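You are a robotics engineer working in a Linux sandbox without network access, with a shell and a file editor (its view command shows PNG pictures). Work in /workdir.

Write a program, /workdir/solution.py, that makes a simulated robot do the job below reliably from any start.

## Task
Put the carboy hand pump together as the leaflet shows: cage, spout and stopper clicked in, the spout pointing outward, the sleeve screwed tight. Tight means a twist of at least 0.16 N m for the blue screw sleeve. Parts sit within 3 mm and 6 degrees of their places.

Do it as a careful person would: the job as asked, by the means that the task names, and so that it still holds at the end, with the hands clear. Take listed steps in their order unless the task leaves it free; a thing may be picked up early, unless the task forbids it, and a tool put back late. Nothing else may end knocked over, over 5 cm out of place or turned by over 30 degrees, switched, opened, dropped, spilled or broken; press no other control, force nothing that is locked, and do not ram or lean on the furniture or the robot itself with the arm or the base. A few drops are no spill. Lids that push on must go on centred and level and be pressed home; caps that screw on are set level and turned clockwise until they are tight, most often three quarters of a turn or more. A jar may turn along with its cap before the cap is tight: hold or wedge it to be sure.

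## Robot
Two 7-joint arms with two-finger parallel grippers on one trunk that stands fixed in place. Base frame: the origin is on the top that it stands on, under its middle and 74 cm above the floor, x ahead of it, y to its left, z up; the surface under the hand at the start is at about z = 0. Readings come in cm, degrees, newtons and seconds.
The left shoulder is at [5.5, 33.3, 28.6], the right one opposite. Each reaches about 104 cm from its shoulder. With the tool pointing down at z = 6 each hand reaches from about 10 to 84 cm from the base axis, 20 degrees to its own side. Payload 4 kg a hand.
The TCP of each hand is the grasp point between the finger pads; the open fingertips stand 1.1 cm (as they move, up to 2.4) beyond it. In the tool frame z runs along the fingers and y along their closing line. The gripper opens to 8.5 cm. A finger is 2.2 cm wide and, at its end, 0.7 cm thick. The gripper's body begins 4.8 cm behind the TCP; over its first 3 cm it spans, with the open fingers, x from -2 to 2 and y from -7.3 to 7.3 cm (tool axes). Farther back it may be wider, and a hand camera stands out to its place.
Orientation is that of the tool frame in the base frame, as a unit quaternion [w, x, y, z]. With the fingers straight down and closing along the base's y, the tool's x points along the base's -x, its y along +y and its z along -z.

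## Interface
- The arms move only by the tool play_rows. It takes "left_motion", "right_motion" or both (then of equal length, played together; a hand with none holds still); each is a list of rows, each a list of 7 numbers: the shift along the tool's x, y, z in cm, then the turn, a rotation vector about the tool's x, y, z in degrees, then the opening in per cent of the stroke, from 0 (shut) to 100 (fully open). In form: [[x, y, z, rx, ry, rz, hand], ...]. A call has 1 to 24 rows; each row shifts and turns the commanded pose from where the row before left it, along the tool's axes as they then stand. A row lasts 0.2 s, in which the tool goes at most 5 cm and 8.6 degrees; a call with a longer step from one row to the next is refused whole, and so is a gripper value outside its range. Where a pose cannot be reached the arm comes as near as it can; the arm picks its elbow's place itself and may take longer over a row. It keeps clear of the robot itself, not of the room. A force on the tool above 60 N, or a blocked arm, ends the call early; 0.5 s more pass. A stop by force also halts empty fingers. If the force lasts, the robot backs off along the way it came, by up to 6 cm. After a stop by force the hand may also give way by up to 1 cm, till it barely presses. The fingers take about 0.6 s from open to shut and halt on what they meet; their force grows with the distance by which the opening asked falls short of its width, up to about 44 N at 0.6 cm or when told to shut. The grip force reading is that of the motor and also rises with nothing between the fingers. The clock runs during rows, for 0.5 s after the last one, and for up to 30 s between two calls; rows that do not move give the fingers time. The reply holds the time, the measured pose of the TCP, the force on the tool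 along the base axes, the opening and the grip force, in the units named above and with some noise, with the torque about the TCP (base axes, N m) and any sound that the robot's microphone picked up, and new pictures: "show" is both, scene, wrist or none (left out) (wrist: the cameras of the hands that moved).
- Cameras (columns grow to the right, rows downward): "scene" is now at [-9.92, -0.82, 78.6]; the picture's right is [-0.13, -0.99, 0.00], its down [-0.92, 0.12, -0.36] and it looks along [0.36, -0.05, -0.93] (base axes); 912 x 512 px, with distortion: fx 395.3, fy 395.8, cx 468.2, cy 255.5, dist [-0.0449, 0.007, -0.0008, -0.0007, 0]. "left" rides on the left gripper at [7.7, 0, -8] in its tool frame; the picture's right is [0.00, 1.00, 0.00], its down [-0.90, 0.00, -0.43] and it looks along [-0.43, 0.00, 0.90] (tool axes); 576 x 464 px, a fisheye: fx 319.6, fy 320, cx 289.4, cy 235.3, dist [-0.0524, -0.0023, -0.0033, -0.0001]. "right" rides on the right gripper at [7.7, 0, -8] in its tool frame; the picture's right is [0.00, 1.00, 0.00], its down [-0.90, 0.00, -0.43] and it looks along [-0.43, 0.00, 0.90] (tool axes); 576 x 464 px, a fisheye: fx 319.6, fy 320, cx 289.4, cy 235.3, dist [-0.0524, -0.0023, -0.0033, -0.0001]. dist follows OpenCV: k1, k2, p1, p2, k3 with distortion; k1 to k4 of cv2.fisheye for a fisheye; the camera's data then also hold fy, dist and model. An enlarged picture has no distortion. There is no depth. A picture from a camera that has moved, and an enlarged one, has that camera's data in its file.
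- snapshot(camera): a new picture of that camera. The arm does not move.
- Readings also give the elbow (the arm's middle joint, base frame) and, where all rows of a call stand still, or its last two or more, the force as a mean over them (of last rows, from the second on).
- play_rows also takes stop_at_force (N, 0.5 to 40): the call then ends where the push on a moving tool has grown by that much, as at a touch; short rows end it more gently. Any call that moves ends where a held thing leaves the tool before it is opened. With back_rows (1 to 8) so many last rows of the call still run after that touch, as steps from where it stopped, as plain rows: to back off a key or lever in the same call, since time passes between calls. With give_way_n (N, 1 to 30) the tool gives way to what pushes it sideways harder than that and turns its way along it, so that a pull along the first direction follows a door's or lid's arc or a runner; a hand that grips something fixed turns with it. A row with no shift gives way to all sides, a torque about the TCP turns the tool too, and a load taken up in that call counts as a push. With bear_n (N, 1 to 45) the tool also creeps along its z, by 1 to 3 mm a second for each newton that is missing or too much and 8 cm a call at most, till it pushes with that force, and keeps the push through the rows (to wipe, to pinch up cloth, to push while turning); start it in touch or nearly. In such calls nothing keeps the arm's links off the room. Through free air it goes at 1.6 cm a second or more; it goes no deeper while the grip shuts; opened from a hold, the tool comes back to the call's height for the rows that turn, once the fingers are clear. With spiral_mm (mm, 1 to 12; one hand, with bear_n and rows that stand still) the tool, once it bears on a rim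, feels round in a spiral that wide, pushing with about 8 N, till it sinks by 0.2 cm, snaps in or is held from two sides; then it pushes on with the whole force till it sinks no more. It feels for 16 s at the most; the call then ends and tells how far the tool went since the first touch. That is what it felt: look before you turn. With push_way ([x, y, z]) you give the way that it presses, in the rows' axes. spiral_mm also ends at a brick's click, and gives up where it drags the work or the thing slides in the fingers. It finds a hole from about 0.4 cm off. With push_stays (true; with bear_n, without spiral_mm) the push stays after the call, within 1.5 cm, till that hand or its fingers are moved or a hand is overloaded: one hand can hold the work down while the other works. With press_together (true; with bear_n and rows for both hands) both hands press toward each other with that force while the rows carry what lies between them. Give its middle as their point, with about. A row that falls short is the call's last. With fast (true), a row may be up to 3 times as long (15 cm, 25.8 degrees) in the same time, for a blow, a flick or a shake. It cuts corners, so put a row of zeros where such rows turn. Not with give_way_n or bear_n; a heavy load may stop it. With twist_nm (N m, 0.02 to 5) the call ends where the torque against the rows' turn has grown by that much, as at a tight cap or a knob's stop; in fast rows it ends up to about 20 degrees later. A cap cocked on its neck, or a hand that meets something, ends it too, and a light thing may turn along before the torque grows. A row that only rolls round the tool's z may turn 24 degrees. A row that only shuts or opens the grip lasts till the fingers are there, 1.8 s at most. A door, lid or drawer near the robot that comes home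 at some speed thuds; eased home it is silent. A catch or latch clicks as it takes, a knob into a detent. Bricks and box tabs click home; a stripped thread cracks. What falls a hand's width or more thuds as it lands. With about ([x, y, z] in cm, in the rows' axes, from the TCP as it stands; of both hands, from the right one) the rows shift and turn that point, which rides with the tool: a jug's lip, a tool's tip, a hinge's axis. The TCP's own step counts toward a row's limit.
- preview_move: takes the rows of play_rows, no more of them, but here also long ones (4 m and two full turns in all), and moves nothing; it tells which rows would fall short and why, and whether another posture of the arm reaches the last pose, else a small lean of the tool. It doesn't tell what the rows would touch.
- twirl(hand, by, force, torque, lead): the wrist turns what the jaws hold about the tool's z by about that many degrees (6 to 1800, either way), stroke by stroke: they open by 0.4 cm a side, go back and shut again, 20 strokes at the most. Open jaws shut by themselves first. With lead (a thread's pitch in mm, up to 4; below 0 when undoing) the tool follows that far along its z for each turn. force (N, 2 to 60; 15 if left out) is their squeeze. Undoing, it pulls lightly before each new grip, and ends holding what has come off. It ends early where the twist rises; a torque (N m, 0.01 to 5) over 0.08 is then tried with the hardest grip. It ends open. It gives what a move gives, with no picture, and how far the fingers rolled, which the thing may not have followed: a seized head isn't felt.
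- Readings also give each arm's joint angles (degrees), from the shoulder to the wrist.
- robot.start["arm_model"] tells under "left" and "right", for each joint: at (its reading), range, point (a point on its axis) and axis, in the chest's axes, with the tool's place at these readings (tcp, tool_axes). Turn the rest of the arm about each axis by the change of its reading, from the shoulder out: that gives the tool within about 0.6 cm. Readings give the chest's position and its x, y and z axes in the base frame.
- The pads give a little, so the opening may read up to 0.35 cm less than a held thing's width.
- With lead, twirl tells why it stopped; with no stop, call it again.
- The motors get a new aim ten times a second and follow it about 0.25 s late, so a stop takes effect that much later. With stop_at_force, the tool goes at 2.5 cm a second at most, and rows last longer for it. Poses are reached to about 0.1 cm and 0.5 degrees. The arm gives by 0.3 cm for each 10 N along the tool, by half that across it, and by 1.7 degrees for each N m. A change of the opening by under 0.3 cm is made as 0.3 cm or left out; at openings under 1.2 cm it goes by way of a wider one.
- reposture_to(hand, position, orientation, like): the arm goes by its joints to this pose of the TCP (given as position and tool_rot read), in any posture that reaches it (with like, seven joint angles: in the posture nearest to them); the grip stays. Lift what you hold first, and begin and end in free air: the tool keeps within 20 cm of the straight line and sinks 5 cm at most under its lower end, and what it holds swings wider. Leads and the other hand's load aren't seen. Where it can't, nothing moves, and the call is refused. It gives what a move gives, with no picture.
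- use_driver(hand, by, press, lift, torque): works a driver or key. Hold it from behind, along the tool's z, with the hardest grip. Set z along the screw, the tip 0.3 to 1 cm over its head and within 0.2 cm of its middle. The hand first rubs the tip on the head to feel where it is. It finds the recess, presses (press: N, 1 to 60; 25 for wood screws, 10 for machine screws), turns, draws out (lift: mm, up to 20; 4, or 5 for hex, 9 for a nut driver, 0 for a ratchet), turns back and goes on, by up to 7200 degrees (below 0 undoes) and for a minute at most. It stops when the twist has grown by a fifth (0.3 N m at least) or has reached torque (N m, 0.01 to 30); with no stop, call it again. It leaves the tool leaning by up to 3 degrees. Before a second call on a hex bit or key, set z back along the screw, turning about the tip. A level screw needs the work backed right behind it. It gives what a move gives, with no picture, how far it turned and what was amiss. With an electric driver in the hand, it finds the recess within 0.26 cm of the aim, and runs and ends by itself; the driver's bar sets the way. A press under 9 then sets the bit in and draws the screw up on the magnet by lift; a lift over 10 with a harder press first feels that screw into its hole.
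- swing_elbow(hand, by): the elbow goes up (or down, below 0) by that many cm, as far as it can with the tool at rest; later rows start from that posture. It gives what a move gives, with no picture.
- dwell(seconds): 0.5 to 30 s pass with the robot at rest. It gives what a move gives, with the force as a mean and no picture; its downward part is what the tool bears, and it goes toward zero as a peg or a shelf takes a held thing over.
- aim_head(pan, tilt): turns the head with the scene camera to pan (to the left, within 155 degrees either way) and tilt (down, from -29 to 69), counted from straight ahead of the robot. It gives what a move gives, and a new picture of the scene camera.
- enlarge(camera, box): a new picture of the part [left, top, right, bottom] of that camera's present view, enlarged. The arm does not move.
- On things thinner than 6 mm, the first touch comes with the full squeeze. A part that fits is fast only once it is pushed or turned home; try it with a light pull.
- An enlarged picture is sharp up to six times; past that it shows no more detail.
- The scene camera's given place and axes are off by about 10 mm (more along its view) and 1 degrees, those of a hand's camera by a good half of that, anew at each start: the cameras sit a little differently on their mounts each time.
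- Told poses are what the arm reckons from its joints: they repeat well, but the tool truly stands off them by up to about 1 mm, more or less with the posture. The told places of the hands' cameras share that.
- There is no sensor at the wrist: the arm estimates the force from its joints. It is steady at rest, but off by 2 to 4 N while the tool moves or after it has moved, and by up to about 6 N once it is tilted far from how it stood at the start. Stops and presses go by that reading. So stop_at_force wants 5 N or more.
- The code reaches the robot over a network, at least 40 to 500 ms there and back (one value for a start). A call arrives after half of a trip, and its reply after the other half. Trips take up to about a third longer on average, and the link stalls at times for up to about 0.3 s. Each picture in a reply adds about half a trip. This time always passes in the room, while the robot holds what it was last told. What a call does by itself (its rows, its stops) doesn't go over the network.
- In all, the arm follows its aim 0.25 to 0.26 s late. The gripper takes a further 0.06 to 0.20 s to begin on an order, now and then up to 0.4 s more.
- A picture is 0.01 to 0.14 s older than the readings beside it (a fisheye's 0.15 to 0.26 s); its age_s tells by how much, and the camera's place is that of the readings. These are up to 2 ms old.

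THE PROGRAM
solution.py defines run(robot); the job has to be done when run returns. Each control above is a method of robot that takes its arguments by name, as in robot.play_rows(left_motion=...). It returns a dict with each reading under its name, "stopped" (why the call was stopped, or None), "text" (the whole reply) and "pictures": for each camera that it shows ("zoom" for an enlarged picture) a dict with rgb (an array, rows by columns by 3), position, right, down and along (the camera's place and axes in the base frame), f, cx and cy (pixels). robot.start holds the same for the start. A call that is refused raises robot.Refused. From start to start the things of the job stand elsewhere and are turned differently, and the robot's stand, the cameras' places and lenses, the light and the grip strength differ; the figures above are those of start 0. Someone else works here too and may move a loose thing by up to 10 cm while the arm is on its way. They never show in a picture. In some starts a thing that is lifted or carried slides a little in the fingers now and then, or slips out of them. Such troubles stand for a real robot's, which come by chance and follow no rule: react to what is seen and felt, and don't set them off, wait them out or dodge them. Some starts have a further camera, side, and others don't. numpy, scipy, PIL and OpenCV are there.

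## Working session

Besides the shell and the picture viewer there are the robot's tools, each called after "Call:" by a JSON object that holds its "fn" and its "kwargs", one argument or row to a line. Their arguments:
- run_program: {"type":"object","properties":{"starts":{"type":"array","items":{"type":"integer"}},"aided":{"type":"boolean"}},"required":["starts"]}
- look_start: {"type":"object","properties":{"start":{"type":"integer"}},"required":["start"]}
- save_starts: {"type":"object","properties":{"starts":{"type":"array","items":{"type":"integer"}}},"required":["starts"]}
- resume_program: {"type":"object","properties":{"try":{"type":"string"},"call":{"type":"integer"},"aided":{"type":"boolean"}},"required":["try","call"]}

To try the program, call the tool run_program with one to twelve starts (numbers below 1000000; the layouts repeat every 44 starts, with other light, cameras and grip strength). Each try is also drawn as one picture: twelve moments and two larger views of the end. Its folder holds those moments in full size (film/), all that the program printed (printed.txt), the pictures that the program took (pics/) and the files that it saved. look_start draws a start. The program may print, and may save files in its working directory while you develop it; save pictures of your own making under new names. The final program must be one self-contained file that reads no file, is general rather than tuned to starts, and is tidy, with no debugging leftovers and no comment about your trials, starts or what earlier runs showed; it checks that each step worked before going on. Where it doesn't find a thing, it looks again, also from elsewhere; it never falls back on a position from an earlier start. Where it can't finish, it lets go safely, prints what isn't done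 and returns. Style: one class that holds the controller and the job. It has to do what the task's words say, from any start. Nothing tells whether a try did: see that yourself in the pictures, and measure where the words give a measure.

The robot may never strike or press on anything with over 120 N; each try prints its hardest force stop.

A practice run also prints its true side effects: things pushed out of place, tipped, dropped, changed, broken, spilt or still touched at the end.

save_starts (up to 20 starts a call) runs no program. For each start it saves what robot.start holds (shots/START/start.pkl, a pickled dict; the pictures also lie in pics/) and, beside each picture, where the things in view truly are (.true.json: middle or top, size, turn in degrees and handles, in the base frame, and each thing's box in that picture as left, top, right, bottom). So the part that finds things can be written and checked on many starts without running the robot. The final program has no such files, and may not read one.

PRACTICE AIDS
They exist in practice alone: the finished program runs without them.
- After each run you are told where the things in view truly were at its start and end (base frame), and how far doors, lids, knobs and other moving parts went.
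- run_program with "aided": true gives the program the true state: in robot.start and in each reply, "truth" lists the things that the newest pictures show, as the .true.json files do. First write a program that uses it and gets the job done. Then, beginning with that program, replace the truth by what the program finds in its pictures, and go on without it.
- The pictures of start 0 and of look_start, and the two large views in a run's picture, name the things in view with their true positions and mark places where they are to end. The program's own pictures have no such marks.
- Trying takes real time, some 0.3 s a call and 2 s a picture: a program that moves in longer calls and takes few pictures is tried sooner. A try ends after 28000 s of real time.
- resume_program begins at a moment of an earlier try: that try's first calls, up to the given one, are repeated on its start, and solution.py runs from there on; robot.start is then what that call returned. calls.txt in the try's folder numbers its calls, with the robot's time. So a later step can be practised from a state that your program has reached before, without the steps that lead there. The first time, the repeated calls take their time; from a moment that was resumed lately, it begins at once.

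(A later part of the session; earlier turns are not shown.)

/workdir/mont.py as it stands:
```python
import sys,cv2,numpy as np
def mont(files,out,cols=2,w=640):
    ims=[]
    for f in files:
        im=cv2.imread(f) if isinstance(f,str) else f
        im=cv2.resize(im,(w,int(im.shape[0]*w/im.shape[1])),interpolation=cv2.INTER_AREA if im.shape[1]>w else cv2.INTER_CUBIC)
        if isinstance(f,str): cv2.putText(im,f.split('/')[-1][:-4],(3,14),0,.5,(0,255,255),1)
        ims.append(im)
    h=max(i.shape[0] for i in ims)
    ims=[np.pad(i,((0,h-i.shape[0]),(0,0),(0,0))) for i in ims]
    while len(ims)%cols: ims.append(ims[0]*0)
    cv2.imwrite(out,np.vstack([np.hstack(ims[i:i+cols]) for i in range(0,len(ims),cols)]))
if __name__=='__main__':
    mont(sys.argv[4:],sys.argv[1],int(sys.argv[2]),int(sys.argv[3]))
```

```bash
cd /workdir; wc -l src/*.py dev/*.py; cat mk.sh; cat dev/rp.py; cat dev/pl.py
```

```text
    84 src/a_head.py
    52 src/b_parts.py
   304 src/c_geom.py
   135 src/d_arm.py
   464 src/e_class.py
   498 src/f_job.py
    38 dev/acc.py
    65 dev/base.py
    31 dev/c1.py
    31 dev/c2.py
    87 dev/dbg.py
    16 dev/e1.py
    22 dev/e10.py
    14 dev/e11.py
    30 dev/e2.py
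    40 dev/e3.py
    30 dev/e4.py
    11 dev/e5.py
    17 dev/e6.py
    10 dev/e7.py
    15 dev/e8.py
    24 dev/e9.py
    33 dev/pl.py
    19 dev/rect.py
    24 dev/rp.py
    10 dev/run1.py
    11 dev/v1.py
    34 dev/v2.py
    16 dev/v3.py
    22 dev/vt.py
  2187 total
#!/bin/bash
cd /workdir; cat src/*.py dev/dbg.py > solution.py; python3 -c "import solution"
import pickle,sys,numpy as np,cv2,glob,json,os
sys.path.insert(0,'/workdir')
from mont import mont
np.set_printoptions(precision=2,suppress=True,linewidth=200)
for f in sorted(glob.glob('/workdir/src/*.py')): exec(compile(open(f).read(),f,'exec'))
def files(run): return [f for f in sorted(glob.glob(f'/workdir/runs/{run}/pics/*.png'),key=lambda f:int(os.path.basename(f).split('_')[0])) if not os.path.basename(f).startswith('000')]
def entries(run):
    F=files(run)
    for e in pickle.load(open(f'/workdir/runs/{run}/log.pkl','rb')):
        e['file']=F[e['view']['k']] if 'k' in e['view'] else None; e['run']=run
        yield e
def view_of(e):
    return Record(**e['view'],rgb=np.float32(cv2.imread(e['file'])[...,::-1]*e['gain']))
def overlay(view,fit,scale=1,text=''):
    im=np.uint8(np.clip(view.rgb[...,::-1],0,255)).copy(); im=cv2.resize(im,None,fx=scale,fy=scale,interpolation=cv2.INTER_CUBIC)
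    if hasattr(fit,'points'):
        for p,h in zip(project(view,carry(fit.pose,fit.points)),fit.hit):
            cv2.circle(im,tuple(np.int32(((p+.5)*scale-.5)*16)),20,(0,255,0) if h>.5 else (0,200,255),-1,cv2.LINE_AA,4)
    cv2.putText(im,text,(4,22),0,.7,(0,255,255),2)
    return im
def solids_of(e):
    return SHAPES[e['name']]+([s for n,T in e['fitted'].items() for s in placed(T,SHAPES[n])] if e['name']=='body' else [])
def others_of(e):
    return [s for l in e['held'].values() if l and l[0]!=e['name'] for s in placed(l[1],SHAPES[l[0]])]
# offline check of the planner on true layouts
from rp import *
import time
H={'valve':2,'cage':2.6,'bellows':4.6,'top':3.7,'sleeve':5.3,'stopper':2}
def layout(st):
    T={}
    for f in glob.glob(f'/workdir/shots/{st}/pics/*.true.json'):
        for t in json.load(open(f))['things']: T[t['name'] if 'tray' in t['name'] else t['name'].split()[-1]]=t
    d=PumpFitter(Record(start=pickle.load(open(f'/workdir/shots/{st}/start.pkl','rb'))))
    for k,t in T.items():
        c=np.array(t['centre'],float) if 'centre' in t else None
        if k=='body': d.poses[k]=shift(c[0],c[1],0)@spin(z=t['yaw'])@shift(-.415)
        elif k=='spout': d.note_pose(k,shift(c[0],c[1],.5)@spin(z=t['yaw'])@shift(-3.15))
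        elif k in H: d.poses[k]=shift(*c)@spin(z=t['yaw']+90)@spin(y=t['tilt'])@shift(z=-H[k]/2)
        elif 'tray' in k: d.trays.append(shift(c[0],c[1])@spin(z=t['yaw']+90))
        elif k=='leaflet': d.leaflet=shift(c[0],c[1])@spin(z=t['yaw']+90)@shift(-9.65)
    d.top=np.ones((200,280),np.uint8)
    return d
if __name__=='__main__':
  for st in map(int,sys.argv[1:]):
    d=layout(st); out=[]; t=time.time()
    for k in ORDER:
        if k in d.poses:
            p=d.plan(k)
            out.append(f"{k[:3]}:"+(f"{p.hand[0]}{p.cost:.1f}/{np.degrees(np.arctan2(p.grip[0,2],-p.grip[2,2])):.0f}"+(f"/t{p.turn}" if p.turn else '') if p else 'NONE'))
            if p and p.turn: d.poses['body']=d.poses['body']@spin(z=p.turn)
            del d.poses[k]
        d.fitted[k]=PARTS[k].seat
        if k=='sleeve':
            d.fitted[k]=shift(z=6); o=list(filter(None,map(d.tightening,range(0,360,15)))); p=min(o,key=lambda o:o.cost,default=None)
            out.append(f'tight:{len(o)}'+(f"{p.hand[0]}{p.cost:.1f}@{wrap(yaw_of(d.poses['body'])+p.turn):.0f}" if p else ''))
            if p: d.poses['body']=d.poses['body']@spin(z=p.turn)
    print(st,' '.join(out),f'{time.time()-t:.0f}s',flush=True)
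```

```bash
cd /workdir; cat src/a_head.py src/b_parts.py src/c_geom.py
```

```text
"""Puts the carboy hand pump together with two arms and their hand cameras.

Lengths are in cm, angles in degrees, forces in N. Poses are 4 x 4 matrices in the base frame.
A part's frame lies on its axis at its lower end; the body's x points to the spout's socket.
"""
from functools import cache
from itertools import product
from types import SimpleNamespace as Record

import cv2
import numpy as np
from scipy.optimize import least_squares
from scipy.spatial.distance import cdist
from scipy.spatial.transform import Rotation

norm, inverse = np.linalg.norm, np.linalg.inv


def spin(x=0., y=0., z=0.):
    """Pose that turns by this rotation vector."""
    pose = np.eye(4)
    pose[:3, :3] = Rotation.from_rotvec([x, y, z], degrees=True).as_matrix()
    return pose


def shift(x=0., y=0., z=0.):
    pose = np.eye(4)
    pose[:3, 3] = x, y, z
    return pose


def carry(pose, points):
    return np.asarray(points) @ pose[:3, :3].T + pose[:3, 3]


def nudge(pose, step):
    """The pose shifted by step[:3] and turned about its own origin by step[3:], in the outer axes."""
    place = pose[:3, 3]
    return shift(*(place + step[:3])) @ spin(*step[3:]) @ shift(*-place) @ pose


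def difference(pose, other):
    """The step that nudges pose onto other."""
    turn = Rotation.from_matrix(other[:3, :3] @ pose[:3, :3].T).as_rotvec(degrees=True)
    return np.r_[other[:3, 3] - pose[:3, 3], turn]


def tool(heading, pitch=0.):
    """Fingers down, the camera looking toward heading; a pitch swings the fingertips that way."""
    return spin(z=heading) @ spin(y=180 - pitch)


def yaw_of(pose):
    return np.degrees(np.arctan2(pose[1, 0], pose[0, 0]))


def lean_of(pose):
    return np.degrees(np.arccos(np.clip(pose[2, 2], -1, 1)))


def wrap(angle):
    return (angle + 180) % 360 - 180


def ramp(value, low, high):
    return np.clip((value - low) / (high - low), 0, 1)


def lathe(outline, bores=(), rims=None, pose=np.eye(4)):
    """A solid of revolution: outline is (radius, z) upward, bores are (radius, from z, to z), rims show as edges."""
    return Record(outline=np.array(outline, float), bores=bores, rims=outline if rims is None else rims, pose=pose)


def tube(radius, line):
    """A bent tube along a line of (x, z) points."""
    return [lathe([(radius, 0), (radius, np.hypot(x1 - x0, z1 - z0))], rims=(),
                  pose=shift(x0, 0, z0) @ spin(y=np.degrees(np.arctan2(x1 - x0, z1 - z0))))
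            for (x0, z0), (x1, z1) in zip(line, line[1:])]


def placed(pose, solids):
    return [Record(**{**vars(solid), 'pose': pose @ solid.pose}) for solid in solids]


SPOUT_SOCKET, VENT_SOCKET = 5.44, -4.87
SHAPES = {
    'body': [lathe([(3.42, 0), (3.42, 2.75), (2.68, 3.3), (2.68, 5.25), (3.02, 5.65), (3.02, 6.0), (2.62, 6.0),
                    (2.62, 7.3)], [(2.33, 6.0, 7.3)],
                   [(3.42, 0), (3.42, 2.75), (3.02, 5.65), (3.02, 6.0), (2.61, 7.3), (2.33, 7.22)]),
             lathe([(1.07, 6.0), (1.07, 6.8)], [(.4, 6.0, 6.8)], [(1.07, 6.8), (.4, 6.7)]),
             lathe([(1.05, 3.45), (1.05, 6.2)], [(.62, 4.4, 6.2)], [(1.05, 3.45), (1.04, 6.2), (.62, 6.1)],
                   shift(SPOUT_SOCKET)),
             lathe([(.8, 3.75), (.8, 5.6)], [(.4, 4.7, 5.6)], [(.8, 3.75), (.79, 5.6), (.4, 5.5)], shift(VENT_SOCKET)),
             *tube(.5, [(2.6, 4.7), (4.5, 4.7)]), *tube(.48, [(-2.6, 4.1), (-4.2, 4.1)])],
    'valve': [lathe([(.37, 0), (.37, .7), (.94, .7), (.94, 1.0), (.6, 1.0), (.6, 1.9), (.5, 2.0)])],
    'cage': [lathe([(1.5, 0), (1.5, 2.6)], [(1.08, 0, 2.3)], [(1.5, 0), (1.5, 2.5), (1.4, 2.6), (1.08, 0)])],
    'bellows': [lathe([(2.25, 0), (2.25, 4.6)], [(1.6, 0, 4.6)], [(2.25, .1), (2.25, 4.5), (1.6, .1), (1.6, 4.5)])],
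    'top': [lathe([(1.49, 0), (1.49, .8), (2.45, .8), (2.45, 1.1), (2.03, 1.1), (2.03, 3.4), (1.75, 3.7)])],
    'sleeve': [lathe([(3.0, 0), (3.0, 5.0), (2.8, 5.3)], [(2.7, 0, 4.9), (2.15, 4.9, 5.3)],
                     [(3.0, 0), (3.0, 5.0), (2.8, 5.3), (2.7, 0), (2.15, 5.3)])],
    'spout': [lathe([(.61, 0), (.61, 1.8), (.9, 1.8), (.9, 2.4), (.6, 2.4)]),
              *tube(.6, [(0, 2.4), (0, 6.0), (.2, 6.75), (.75, 7.3), (1.5, 7.5), (5.4, 7.1), (6.6, 4.7)])],
    'stopper': [lathe([(.37, 0), (.37, .8), (.8, .8), (.8, 2.0)])],
}


def part(colour, tilts, width=0., heights=(), seat=(0, 0), entry=0., slack=.3, clicks=False):
    """How a part looks and rests, where it is gripped, its seat (x, z) on the body and how far it goes in."""
    return Record(colour=colour, rests=[spin(*tilt) if np.ndim(tilt) else spin(y=tilt) for tilt in tilts],
                  width=width, heights=heights, seat=shift(seat[0], 0, seat[1]), entry=entry, slack=slack, clicks=clicks)


PARTS = {
    'body': part('blue', [0]),
    'valve': part('red', [0, 180, 51, 109], 1.2, (1.15, 1.4), (0, 6.1), .7),
    'cage': part('white', [0, 180, 90], 3.0, (1.55, 1.8), (0, 6.0), 2.1, .4, True),
    'bellows': part('pale', [0, 90], 4.5, (2.3, 2.9), (0, 6.0), 2.6),
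    'top': part('white', [0, 180, 100, 40], 4.06, (1.7, 2.2), (0, 9.8), .8),
    'sleeve': part('blue', [0, 180, 90], 6.0, (2.6, 3.2), (0, 6.97), 6.6),
    'spout': part('white', [0, (90, 0), (-90, 0)], 1.2, (2.7, 3.4, 4.2), (SPOUT_SOCKET, 4.4), 1.8, 1., True),
    'stopper': part('red', [0, 180, 90], 1.6, (1.05, 1.3), (VENT_SOCKET, 4.8), .8, .45, True),
}
ORDER = list(PARTS)[1:]
OTHER = {'left': 'right', 'right': 'left'}
STROKE = 8.5
TRAY_FLOOR = .4
TRAY = 12, 9
LEAFLET_SLOPE = .51
SLEEVE_HOME = 6.0
THREAD_PITCH = .3
TIGHTENING_STROKE = 60
TIGHT_PUSH = 6.5
STEADIED = 'spout', 'stopper'
PRESS_POINTS = {'cage': (0, 0, 2.6), 'spout': (1.2, 0, 8.1), 'stopper': (0, 0, 2)}


def fingertip(width):
    """How far the fingertips stand beyond the TCP at this opening."""
    return np.sqrt(5.715 ** 2 - (width / 2 - .6) ** 2) - 3.315


def gripper_boxes(width):
    """The gripper as boxes in the tool frame: low corners and high corners."""
    half, tip = width / 2, fingertip(width)
    finger = [(-1.1, half, tip - .6, 1.1, half + .75, tip), (-1.1, half, tip - 3.75, 1.1, half + 1.4, tip - .6),
              (-1.9, half, tip - 6, 1.9, half + 3.2, tip - 3.5), (-1.9, 0, -9, 1.9, 6.6 + width / 10, -4.8)]
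    boxes = finger + [(x0, -y1, z0, x1, -y0, z1) for x0, y0, z0, x1, y1, z1 in finger]
    boxes += [(-5.9, -4.4, -13, 4, 4.4, -8), (2, -2, -14, 10.6, 2, -7.5), (-4, -5, -18, 8.3, 5, -13)]
    boxes = np.array(boxes)
    return boxes[:, :3], boxes[:, 3:]


def circle(radius, z, count):
    """Points round the z axis, and the tangent at each."""
    angle = np.arange(count) * 2 * np.pi / count
    cos, sin = np.cos(angle), np.sin(angle)
    return np.c_[radius * cos, radius * sin, np.full(count, z)], np.c_[-sin, cos, np.zeros(count)]


def skin(solids, spacing=.5):
    """Points all over the outside of the solids."""
    points = []
    for solid in solids:
        for low, high in zip(solid.outline, solid.outline[1:]):
            for radius, z in np.linspace(low, high, int(norm(high - low) / spacing) + 2):
                points.append(carry(solid.pose, circle(radius, z, 4 * int(radius * 1.6 / spacing + 1))[0]))
    return np.vstack(points)


def contours(solids, eye, spacing):
    """Points and tangents of the solids' rims and of their flanks' outlines as seen from eye."""
    found = []
    for solid in solids:
        x, y, z = carry(inverse(solid.pose), eye)
        lines = [circle(radius, height, int(2 * np.pi * radius / spacing) + 4) for radius, height in solid.rims]
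        for (r0, z0), (r1, z1) in zip(solid.outline, solid.outline[1:]):
            cosine = (r0 + (z - z0) * (r1 - r0) / max(z1 - z0, 1e-6)) / max(np.hypot(x, y), 1e-6)
            if z1 - z0 < spacing or abs(cosine) >= 1:
                continue
            count = int((z1 - z0) / spacing)
            for angle in np.arctan2(y, x) + np.arccos(cosine) * np.array([-1, 1]):
                low = np.array([r0 * np.cos(angle), r0 * np.sin(angle), z0])
                span = np.array([r1 * np.cos(angle), r1 * np.sin(angle), z1]) - low
                lines.append((low + (np.arange(count)[:, None] + .5) / count * span,
                              np.tile(span / norm(span), (count, 1))))
        found += [(carry(solid.pose, points), tangents @ solid.pose[:3, :3].T) for points, tangents in lines]
    return [np.vstack(column) for column in zip(*found)]


def behind_solids(points, eye, solids):
    """Which points the solids hide from eye."""
    hidden = np.zeros(len(points), bool)
    steps = np.r_[np.arange(.08, 1, .08), np.arange(1, 14, .2)][:, None, None]
    for solid in solids:
        local = inverse(solid.pose)
        start = carry(local, points)
        way = carry(local, eye) - start
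        probe = start + steps * way / norm(way, axis=1, keepdims=True)
        radius, z = np.hypot(probe[..., 0], probe[..., 1]), probe[..., 2]
        radii, heights = solid.outline.T
        inside = (z > heights[0] + .01) & (z < heights[-1] - .01) & (radius < np.interp(z, heights, radii) - .02)
        for size, low, high in solid.bores:
            inside &= (radius > size + .02) | (z < low - .01) | (z > high + .01)
        hidden |= inside.any(0)
    return hidden


def behind_boxes(points, eye, low, high):
    """Which points the boxes hide from eye."""
    way = (eye - points)[:, None] + 1e-9
    first, second = (low - points[:, None]) / way, (high - points[:, None]) / way
    enter, leave = np.minimum(first, second).max(2), np.maximum(first, second).min(2)
    return ((enter < leave) & (leave > 0) & (enter < 1)).any(1)


def project(view, points, eye=None):
    """Pixels at which the view shows the points."""
    x, y, z = np.moveaxis(carry(inverse(view.eye if eye is None else eye), points), -1, 0)
    if view.dist is None:
        scale = 1 / np.maximum(z, .1)
    else:
        off = np.hypot(x, y) + 1e-9
        angle = np.minimum(np.arctan2(off, z), 1.3)
        scale = angle * np.polyval([*view.dist[::-1], 1], angle ** 2) / off
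    return np.stack([x * scale, y * scale], -1) * view.focal + view.centre


def on_level(view, pixel, height):
    """The point at this height that the view shows at the pixel."""
    x, y = (np.asarray(pixel) - view.centre) / view.focal
    z = 1.
    if view.dist is not None:
        bent = angle = np.hypot(x, y) + 1e-9
        for _ in range(6):
            angle = bent / np.polyval([*view.dist[::-1], 1], min(angle, 1.3) ** 2)
        z = bent / np.tan(angle)
    way = view.eye[:3, :3] @ [x, y, z]
    return view.eye[:3, 3] + way * (height - view.eye[2, 3]) / min(way[2], -1e-3)


def silhouette(view, solids, shrink):
    """Mask of the solids in the view, shrunk by that factor: 1 on them, 0.5 in their bores' mouths."""
    mask = np.zeros((view.rgb.shape[0] // shrink, view.rgb.shape[1] // shrink), np.uint8)

    def fill(points, value):
        pixels = np.clip((project(view, points) + .5) / shrink - .5, -1e3, 1e3)
        cv2.fillConvexPoly(mask, cv2.convexHull(np.int32(pixels * 8)), value, shift=3)

    for solid in solids:
        rims = [circle(radius, z, 20)[0] for radius, z in solid.outline]
        for pair in zip(rims, rims[1:]):
            fill(carry(solid.pose, np.vstack(pair)), 2)
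    for solid in solids:
        above = carry(inverse(solid.pose), view.eye[:3, 3])[2]
        for radius, low, high in solid.bores:
            if above > high == solid.outline[-1, 1] or above < low == solid.outline[0, 1]:
                fill(carry(solid.pose, circle(radius, high if above > high else low, 20)[0]), 1)
    return mask.astype(np.float32) / 2


def sample(image, pixels):
    """The image's values at these pixels; zero outside it."""
    flat = pixels.reshape(-1, 2).astype(np.float32)
    grid = np.pad(flat, ((0, -len(flat) % 1024), (0, 0))).reshape(-1, 1024, 2)
    values = cv2.remap(image, grid, None, cv2.INTER_LINEAR)
    return values.reshape(-1, *image.shape[2:])[:len(flat)].reshape(*pixels.shape[:-1], *image.shape[2:])


def white_balance(rgb):
    """Gains that make the picture's greys neutral."""
    colours = cv2.GaussianBlur(rgb, (0, 0), 1.5)[::3, ::3].reshape(-1, 3).astype(float)
    colours = colours[(colours.min(1) > 45) & (colours.max(1) < 235)]
    tints, grey = np.log(colours / colours[:, 1:2]), np.zeros(3)
    for width in (.15, .12, .1, .08, .06, .05, .04, .04):
        weights = np.exp(-((tints - grey) ** 2).sum(1) / (2 * width ** 2)) + 1e-12
        grey = weights @ tints / weights.sum()
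    return np.exp(-grey)


def colour_maps(view, shrink=1):
    """For each colour of the job, how surely each pixel has it. White comes in several degrees of brightness."""
    rgb = cv2.resize(view.rgb, None, fx=1 / shrink, fy=1 / shrink, interpolation=cv2.INTER_AREA)
    level = np.log(rgb + 8)
    red, blue, light = level[..., 0] - level[..., 1], level[..., 2] - level[..., 1], rgb.mean(2)
    neutral = ramp(abs(blue - red), .33, .2) * ramp(abs(red), .2, .13)
    return {'red': [ramp(red, .4, .6) * ramp(blue, -.4, -.25)],
            'blue': [ramp(blue, .2, .33) * ramp(red, .1, 0)],
            'pale': [ramp(red, -.1, -.17) * ramp(blue, .02, .07) * ramp(blue, .33, .24)],
            'white': [neutral * ramp(light / limit, .95, 1.05) for limit in (85, 105, 124, 145, 168, 194, 222)],
            'neutral': neutral, 'light': light,
            'wood': ramp(blue, -.12, -.22) * ramp(red, .05, .12) * ramp(red, .55, .4)}


def in_sight(view, points):
    """Which points lie inside the picture and are not behind the hand's own fingers."""
    pixels = project(view, points)
    inside = ((pixels > 4) & (pixels < np.array(view.rgb.shape[1::-1]) - 5)).all(1)
    low, high = gripper_boxes(view.width)
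    local = inverse(view.tcp)
    return inside & ~behind_boxes(carry(local, points), carry(local, view.eye[:3, 3]), low[:8] - .12, high[:8] + .12)


def fit_edges(view, solids, pose, slack, axes=np.eye(4), others=(), reach=.25):
    """Moves the solids from pose till their edges lie on the picture's.

    slack tells how far they may go along and about the given axes; others are solids that may hide them.
    """
    image = cv2.GaussianBlur(np.sqrt(view.rgb + 8), (0, 0), 1.1)
    eye, start, turn = view.eye[:3, 3], pose, np.kron(np.eye(2), axes[:3, :3])
    stiffness = turn @ np.diag(1 / np.square(slack)) @ turn.T
    pixel = norm(pose[:3, 3] - eye) / view.focal[0]
    spacing = .06 * np.sqrt(sum(np.ptp(solid.outline[:, 1]) + solid.outline[:, 0].max() for solid in solids))
    for window in np.geomspace(reach, max(.025, 1.5 * pixel), 4):
        points, tangents = contours(solids, carry(inverse(pose), eye), spacing)
        seen = in_sight(view, carry(pose, points))
        seen[seen] = ~behind_solids(carry(pose, points[seen]), eye, placed(pose, solids) + list(others))
        points, tangents = points[seen], tangents[seen]
        if len(points) < 15:
            return Record(pose=pose, quality=0., score=0.)
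        offsets = np.linspace(-2.5, 2.5, 2 * int(2.5 * window / pixel) + 3) * window / pixel
        middles = (offsets[1:] + offsets[:-1]) / 2
        for _ in range(5):
            world = carry(pose, points)
            pixels = project(view, world)
            along = project(view, carry(pose, points + .01 * tangents)) - pixels
            along /= norm(along, axis=1, keepdims=True) + 1e-9
            across = along[:, ::-1] * [1, -1]
            line = np.clip(pixels[:, None] + offsets[:, None] * across[:, None], 0, np.array(image.shape[1::-1]) - 1)
            slope = norm(np.diff(sample(image, line), axis=1), axis=2) / (offsets[1] - offsets[0])
            power = np.maximum(slope - np.median(slope, axis=1, keepdims=True), 0) ** 2
            power *= np.exp(-.5 * (middles * pixel / window) ** 2)
            miss = power @ middles / (power.sum(1) + 1e-9)
            strength = power.max(1) / (power.max(1) + .06 ** 2)
            weight = strength / (1 + (miss * pixel / window) ** 2) * (40 / len(points)) / (window / pixel) ** 2
            rates = np.stack([((project(view, carry(nudge(pose, .01 * unit), points)) - pixels) * across).sum(1) / .01
                              for unit in np.eye(6)], 1)
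            pose = nudge(pose, np.linalg.solve(rates.T * weight @ rates + stiffness,
                                               rates.T * weight @ miss + stiffness @ difference(pose, start)))
    hit = strength * ramp(abs(miss) * pixel / window, 1.2, .6)
    shape = silhouette(view, placed(pose, solids), 1)
    trust = np.where(sample(shape, pixels[:, None] + across[:, None] * [[-3], [3]]).min(1) < .25, 1, .2)
    return Record(pose=pose, quality=np.average(hit, weights=trust), score=(hit - .5 * trust).sum() * spacing,
                  view=view, points=points, pixels=pixels + miss[:, None] * across, across=across, hit=hit)


def box_corners(low, high):
    return np.where(np.array(list(product((0, 1), repeat=3)))[:, None], high, low).transpose(1, 0, 2)


def finger_mask(view, shrink=1):
    """Where the view shows the hand's own fingers."""
    mask = np.zeros((view.rgb.shape[0] // shrink, view.rgb.shape[1] // shrink), np.uint8)
    low, high = gripper_boxes(view.width)
    for corners in box_corners(low[:8] - .15, high[:8] + .15):
        pixels = np.clip(project(view, carry(view.tcp, corners)) / shrink, -3e3, 3e3)
        cv2.fillConvexPoly(mask, cv2.convexHull(np.int32(pixels)), 1)
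    return mask > 0


def match_colour(view, maps, solids, pose, reach):
    """Slides the solids over their level, by reach at most, till they cover a patch of one of the maps best.

    Gives the pose, the area covered in square cm less the misfit, and that as a share of the silhouette.
    """
    shrink = view.rgb.shape[0] // maps[0].shape[0]
    mask = silhouette(view, placed(pose, solids), shrink)
    middle = carry(pose, [0, 0, solids[0].outline[:, 1].mean()])
    cell = shrink * norm(middle - view.eye[:3, 3]) / view.focal[0]
    area = np.sum(mask == 1)
    if area < 10:
        return pose, -np.inf, 0.
    size = 2 * int(.4 / cell + 1) + 1
    near = cv2.dilate(np.uint8(mask > 0), cv2.getStructuringElement(cv2.MORPH_ELLIPSE, (size, size)))
    left, top, wide, high = cv2.boundingRect(near)
    template = np.float32(2 * (mask == 1) - 1.5 * (near > mask * 2))[top:top + high, left:left + wide]
    pad = int(min(reach / cell + 1, mask.shape[0] * .7))
    scores = np.max([cv2.matchTemplate(np.pad(image, pad)[top:top + high + 2 * pad, left:left + wide + 2 * pad],
                                       template, cv2.TM_CCORR) for image in maps], 0) - area
    best = np.array(np.unravel_index(scores.argmax(), scores.shape))
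    moved = on_level(view, project(view, middle) + (best[::-1] - pad) * shrink, middle[2]) - middle
    return shift(*moved) @ pose, scores.max() * cell ** 2, scores.max() / area


def resting_poses(name):
    """The ways in which a part may stand or lie on a level at z = 0, its middle over the origin."""
    points = skin(SHAPES[name], .3)
    poses = []
    for rest in PARTS[name].rests:
        turned = carry(rest, points)
        base = shift(*-(turned.min(0) + turned.max(0))[:2] / 2, -turned[:, 2].min()) @ rest
        same_all_round = name not in ('body', 'spout') and abs(rest[2, 2]) > .99
        poses += [spin(z=yaw) @ base for yaw in range(0, 1 if same_all_round else 360, 15)]
    return poses


TABLE = np.stack([*np.meshgrid(np.arange(0, 100, .5), np.arange(-70, 70, .5), indexing='ij'), np.zeros((200, 280))], -1)


def from_above(views, images, height):
    """The images, one for each view, laid onto the level at this height and averaged."""
    total, weight = 0, 1e-3
    for view, image in zip(views, images):
        pixels = project(view, TABLE + [0, 0, height])
        total, weight = total + sample(image * view.valid, pixels), weight + sample(view.valid, pixels)
    return np.float32(total / weight)


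def match_outline(layers, yaws):
    """The pose on the table at which each layer's points cover its map best, and the mean evidence there."""
    best = -np.inf, None
    for yaw in yaws:
        scores = 0
        for evidence, points in layers:
            kernel = np.zeros((121, 121), np.float32)
            np.add.at(kernel, tuple(np.int32(np.round(2 * carry(spin(z=yaw), points)[:, :2]) + 60).T), 1)
            scores = scores + cv2.filter2D(evidence, -1, kernel / len(points) / len(layers), borderType=0)
        if scores.max() > best[0]:
            best = scores.max(), shift(*TABLE.reshape(-1, 3)[scores.argmax()]) @ spin(z=yaw)
    return best[::-1]


def grid(xs, ys, zs=0):
    return np.stack(np.meshgrid(xs, ys, zs), -1).reshape(-1, 3)


def frame_points(half_x, half_y, z=0, spacing=.5):
    """Points round a rectangle with cut corners."""
    return np.r_[grid([-half_x, half_x], np.arange(-half_y + .8, half_y - .7, spacing), z),
                 grid(np.arange(-half_x + .8, half_x - .7, spacing), [-half_y, half_y], z)]


def spheres(points, radius):
    return np.c_[points, np.full(len(points), radius)]


SKINS = {name: skin(solids) for name, solids in SHAPES.items()}
SPOUT_STAND = np.r_[skin([lathe([(1, 0), (1, 1.8)]), lathe([(.75, 0), (.75, .9)], pose=shift(-6.2))]),
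                    grid([5.6, 6.4, 7.2], [-1, 0, 1], np.arange(0, 4.7, .5))]
```

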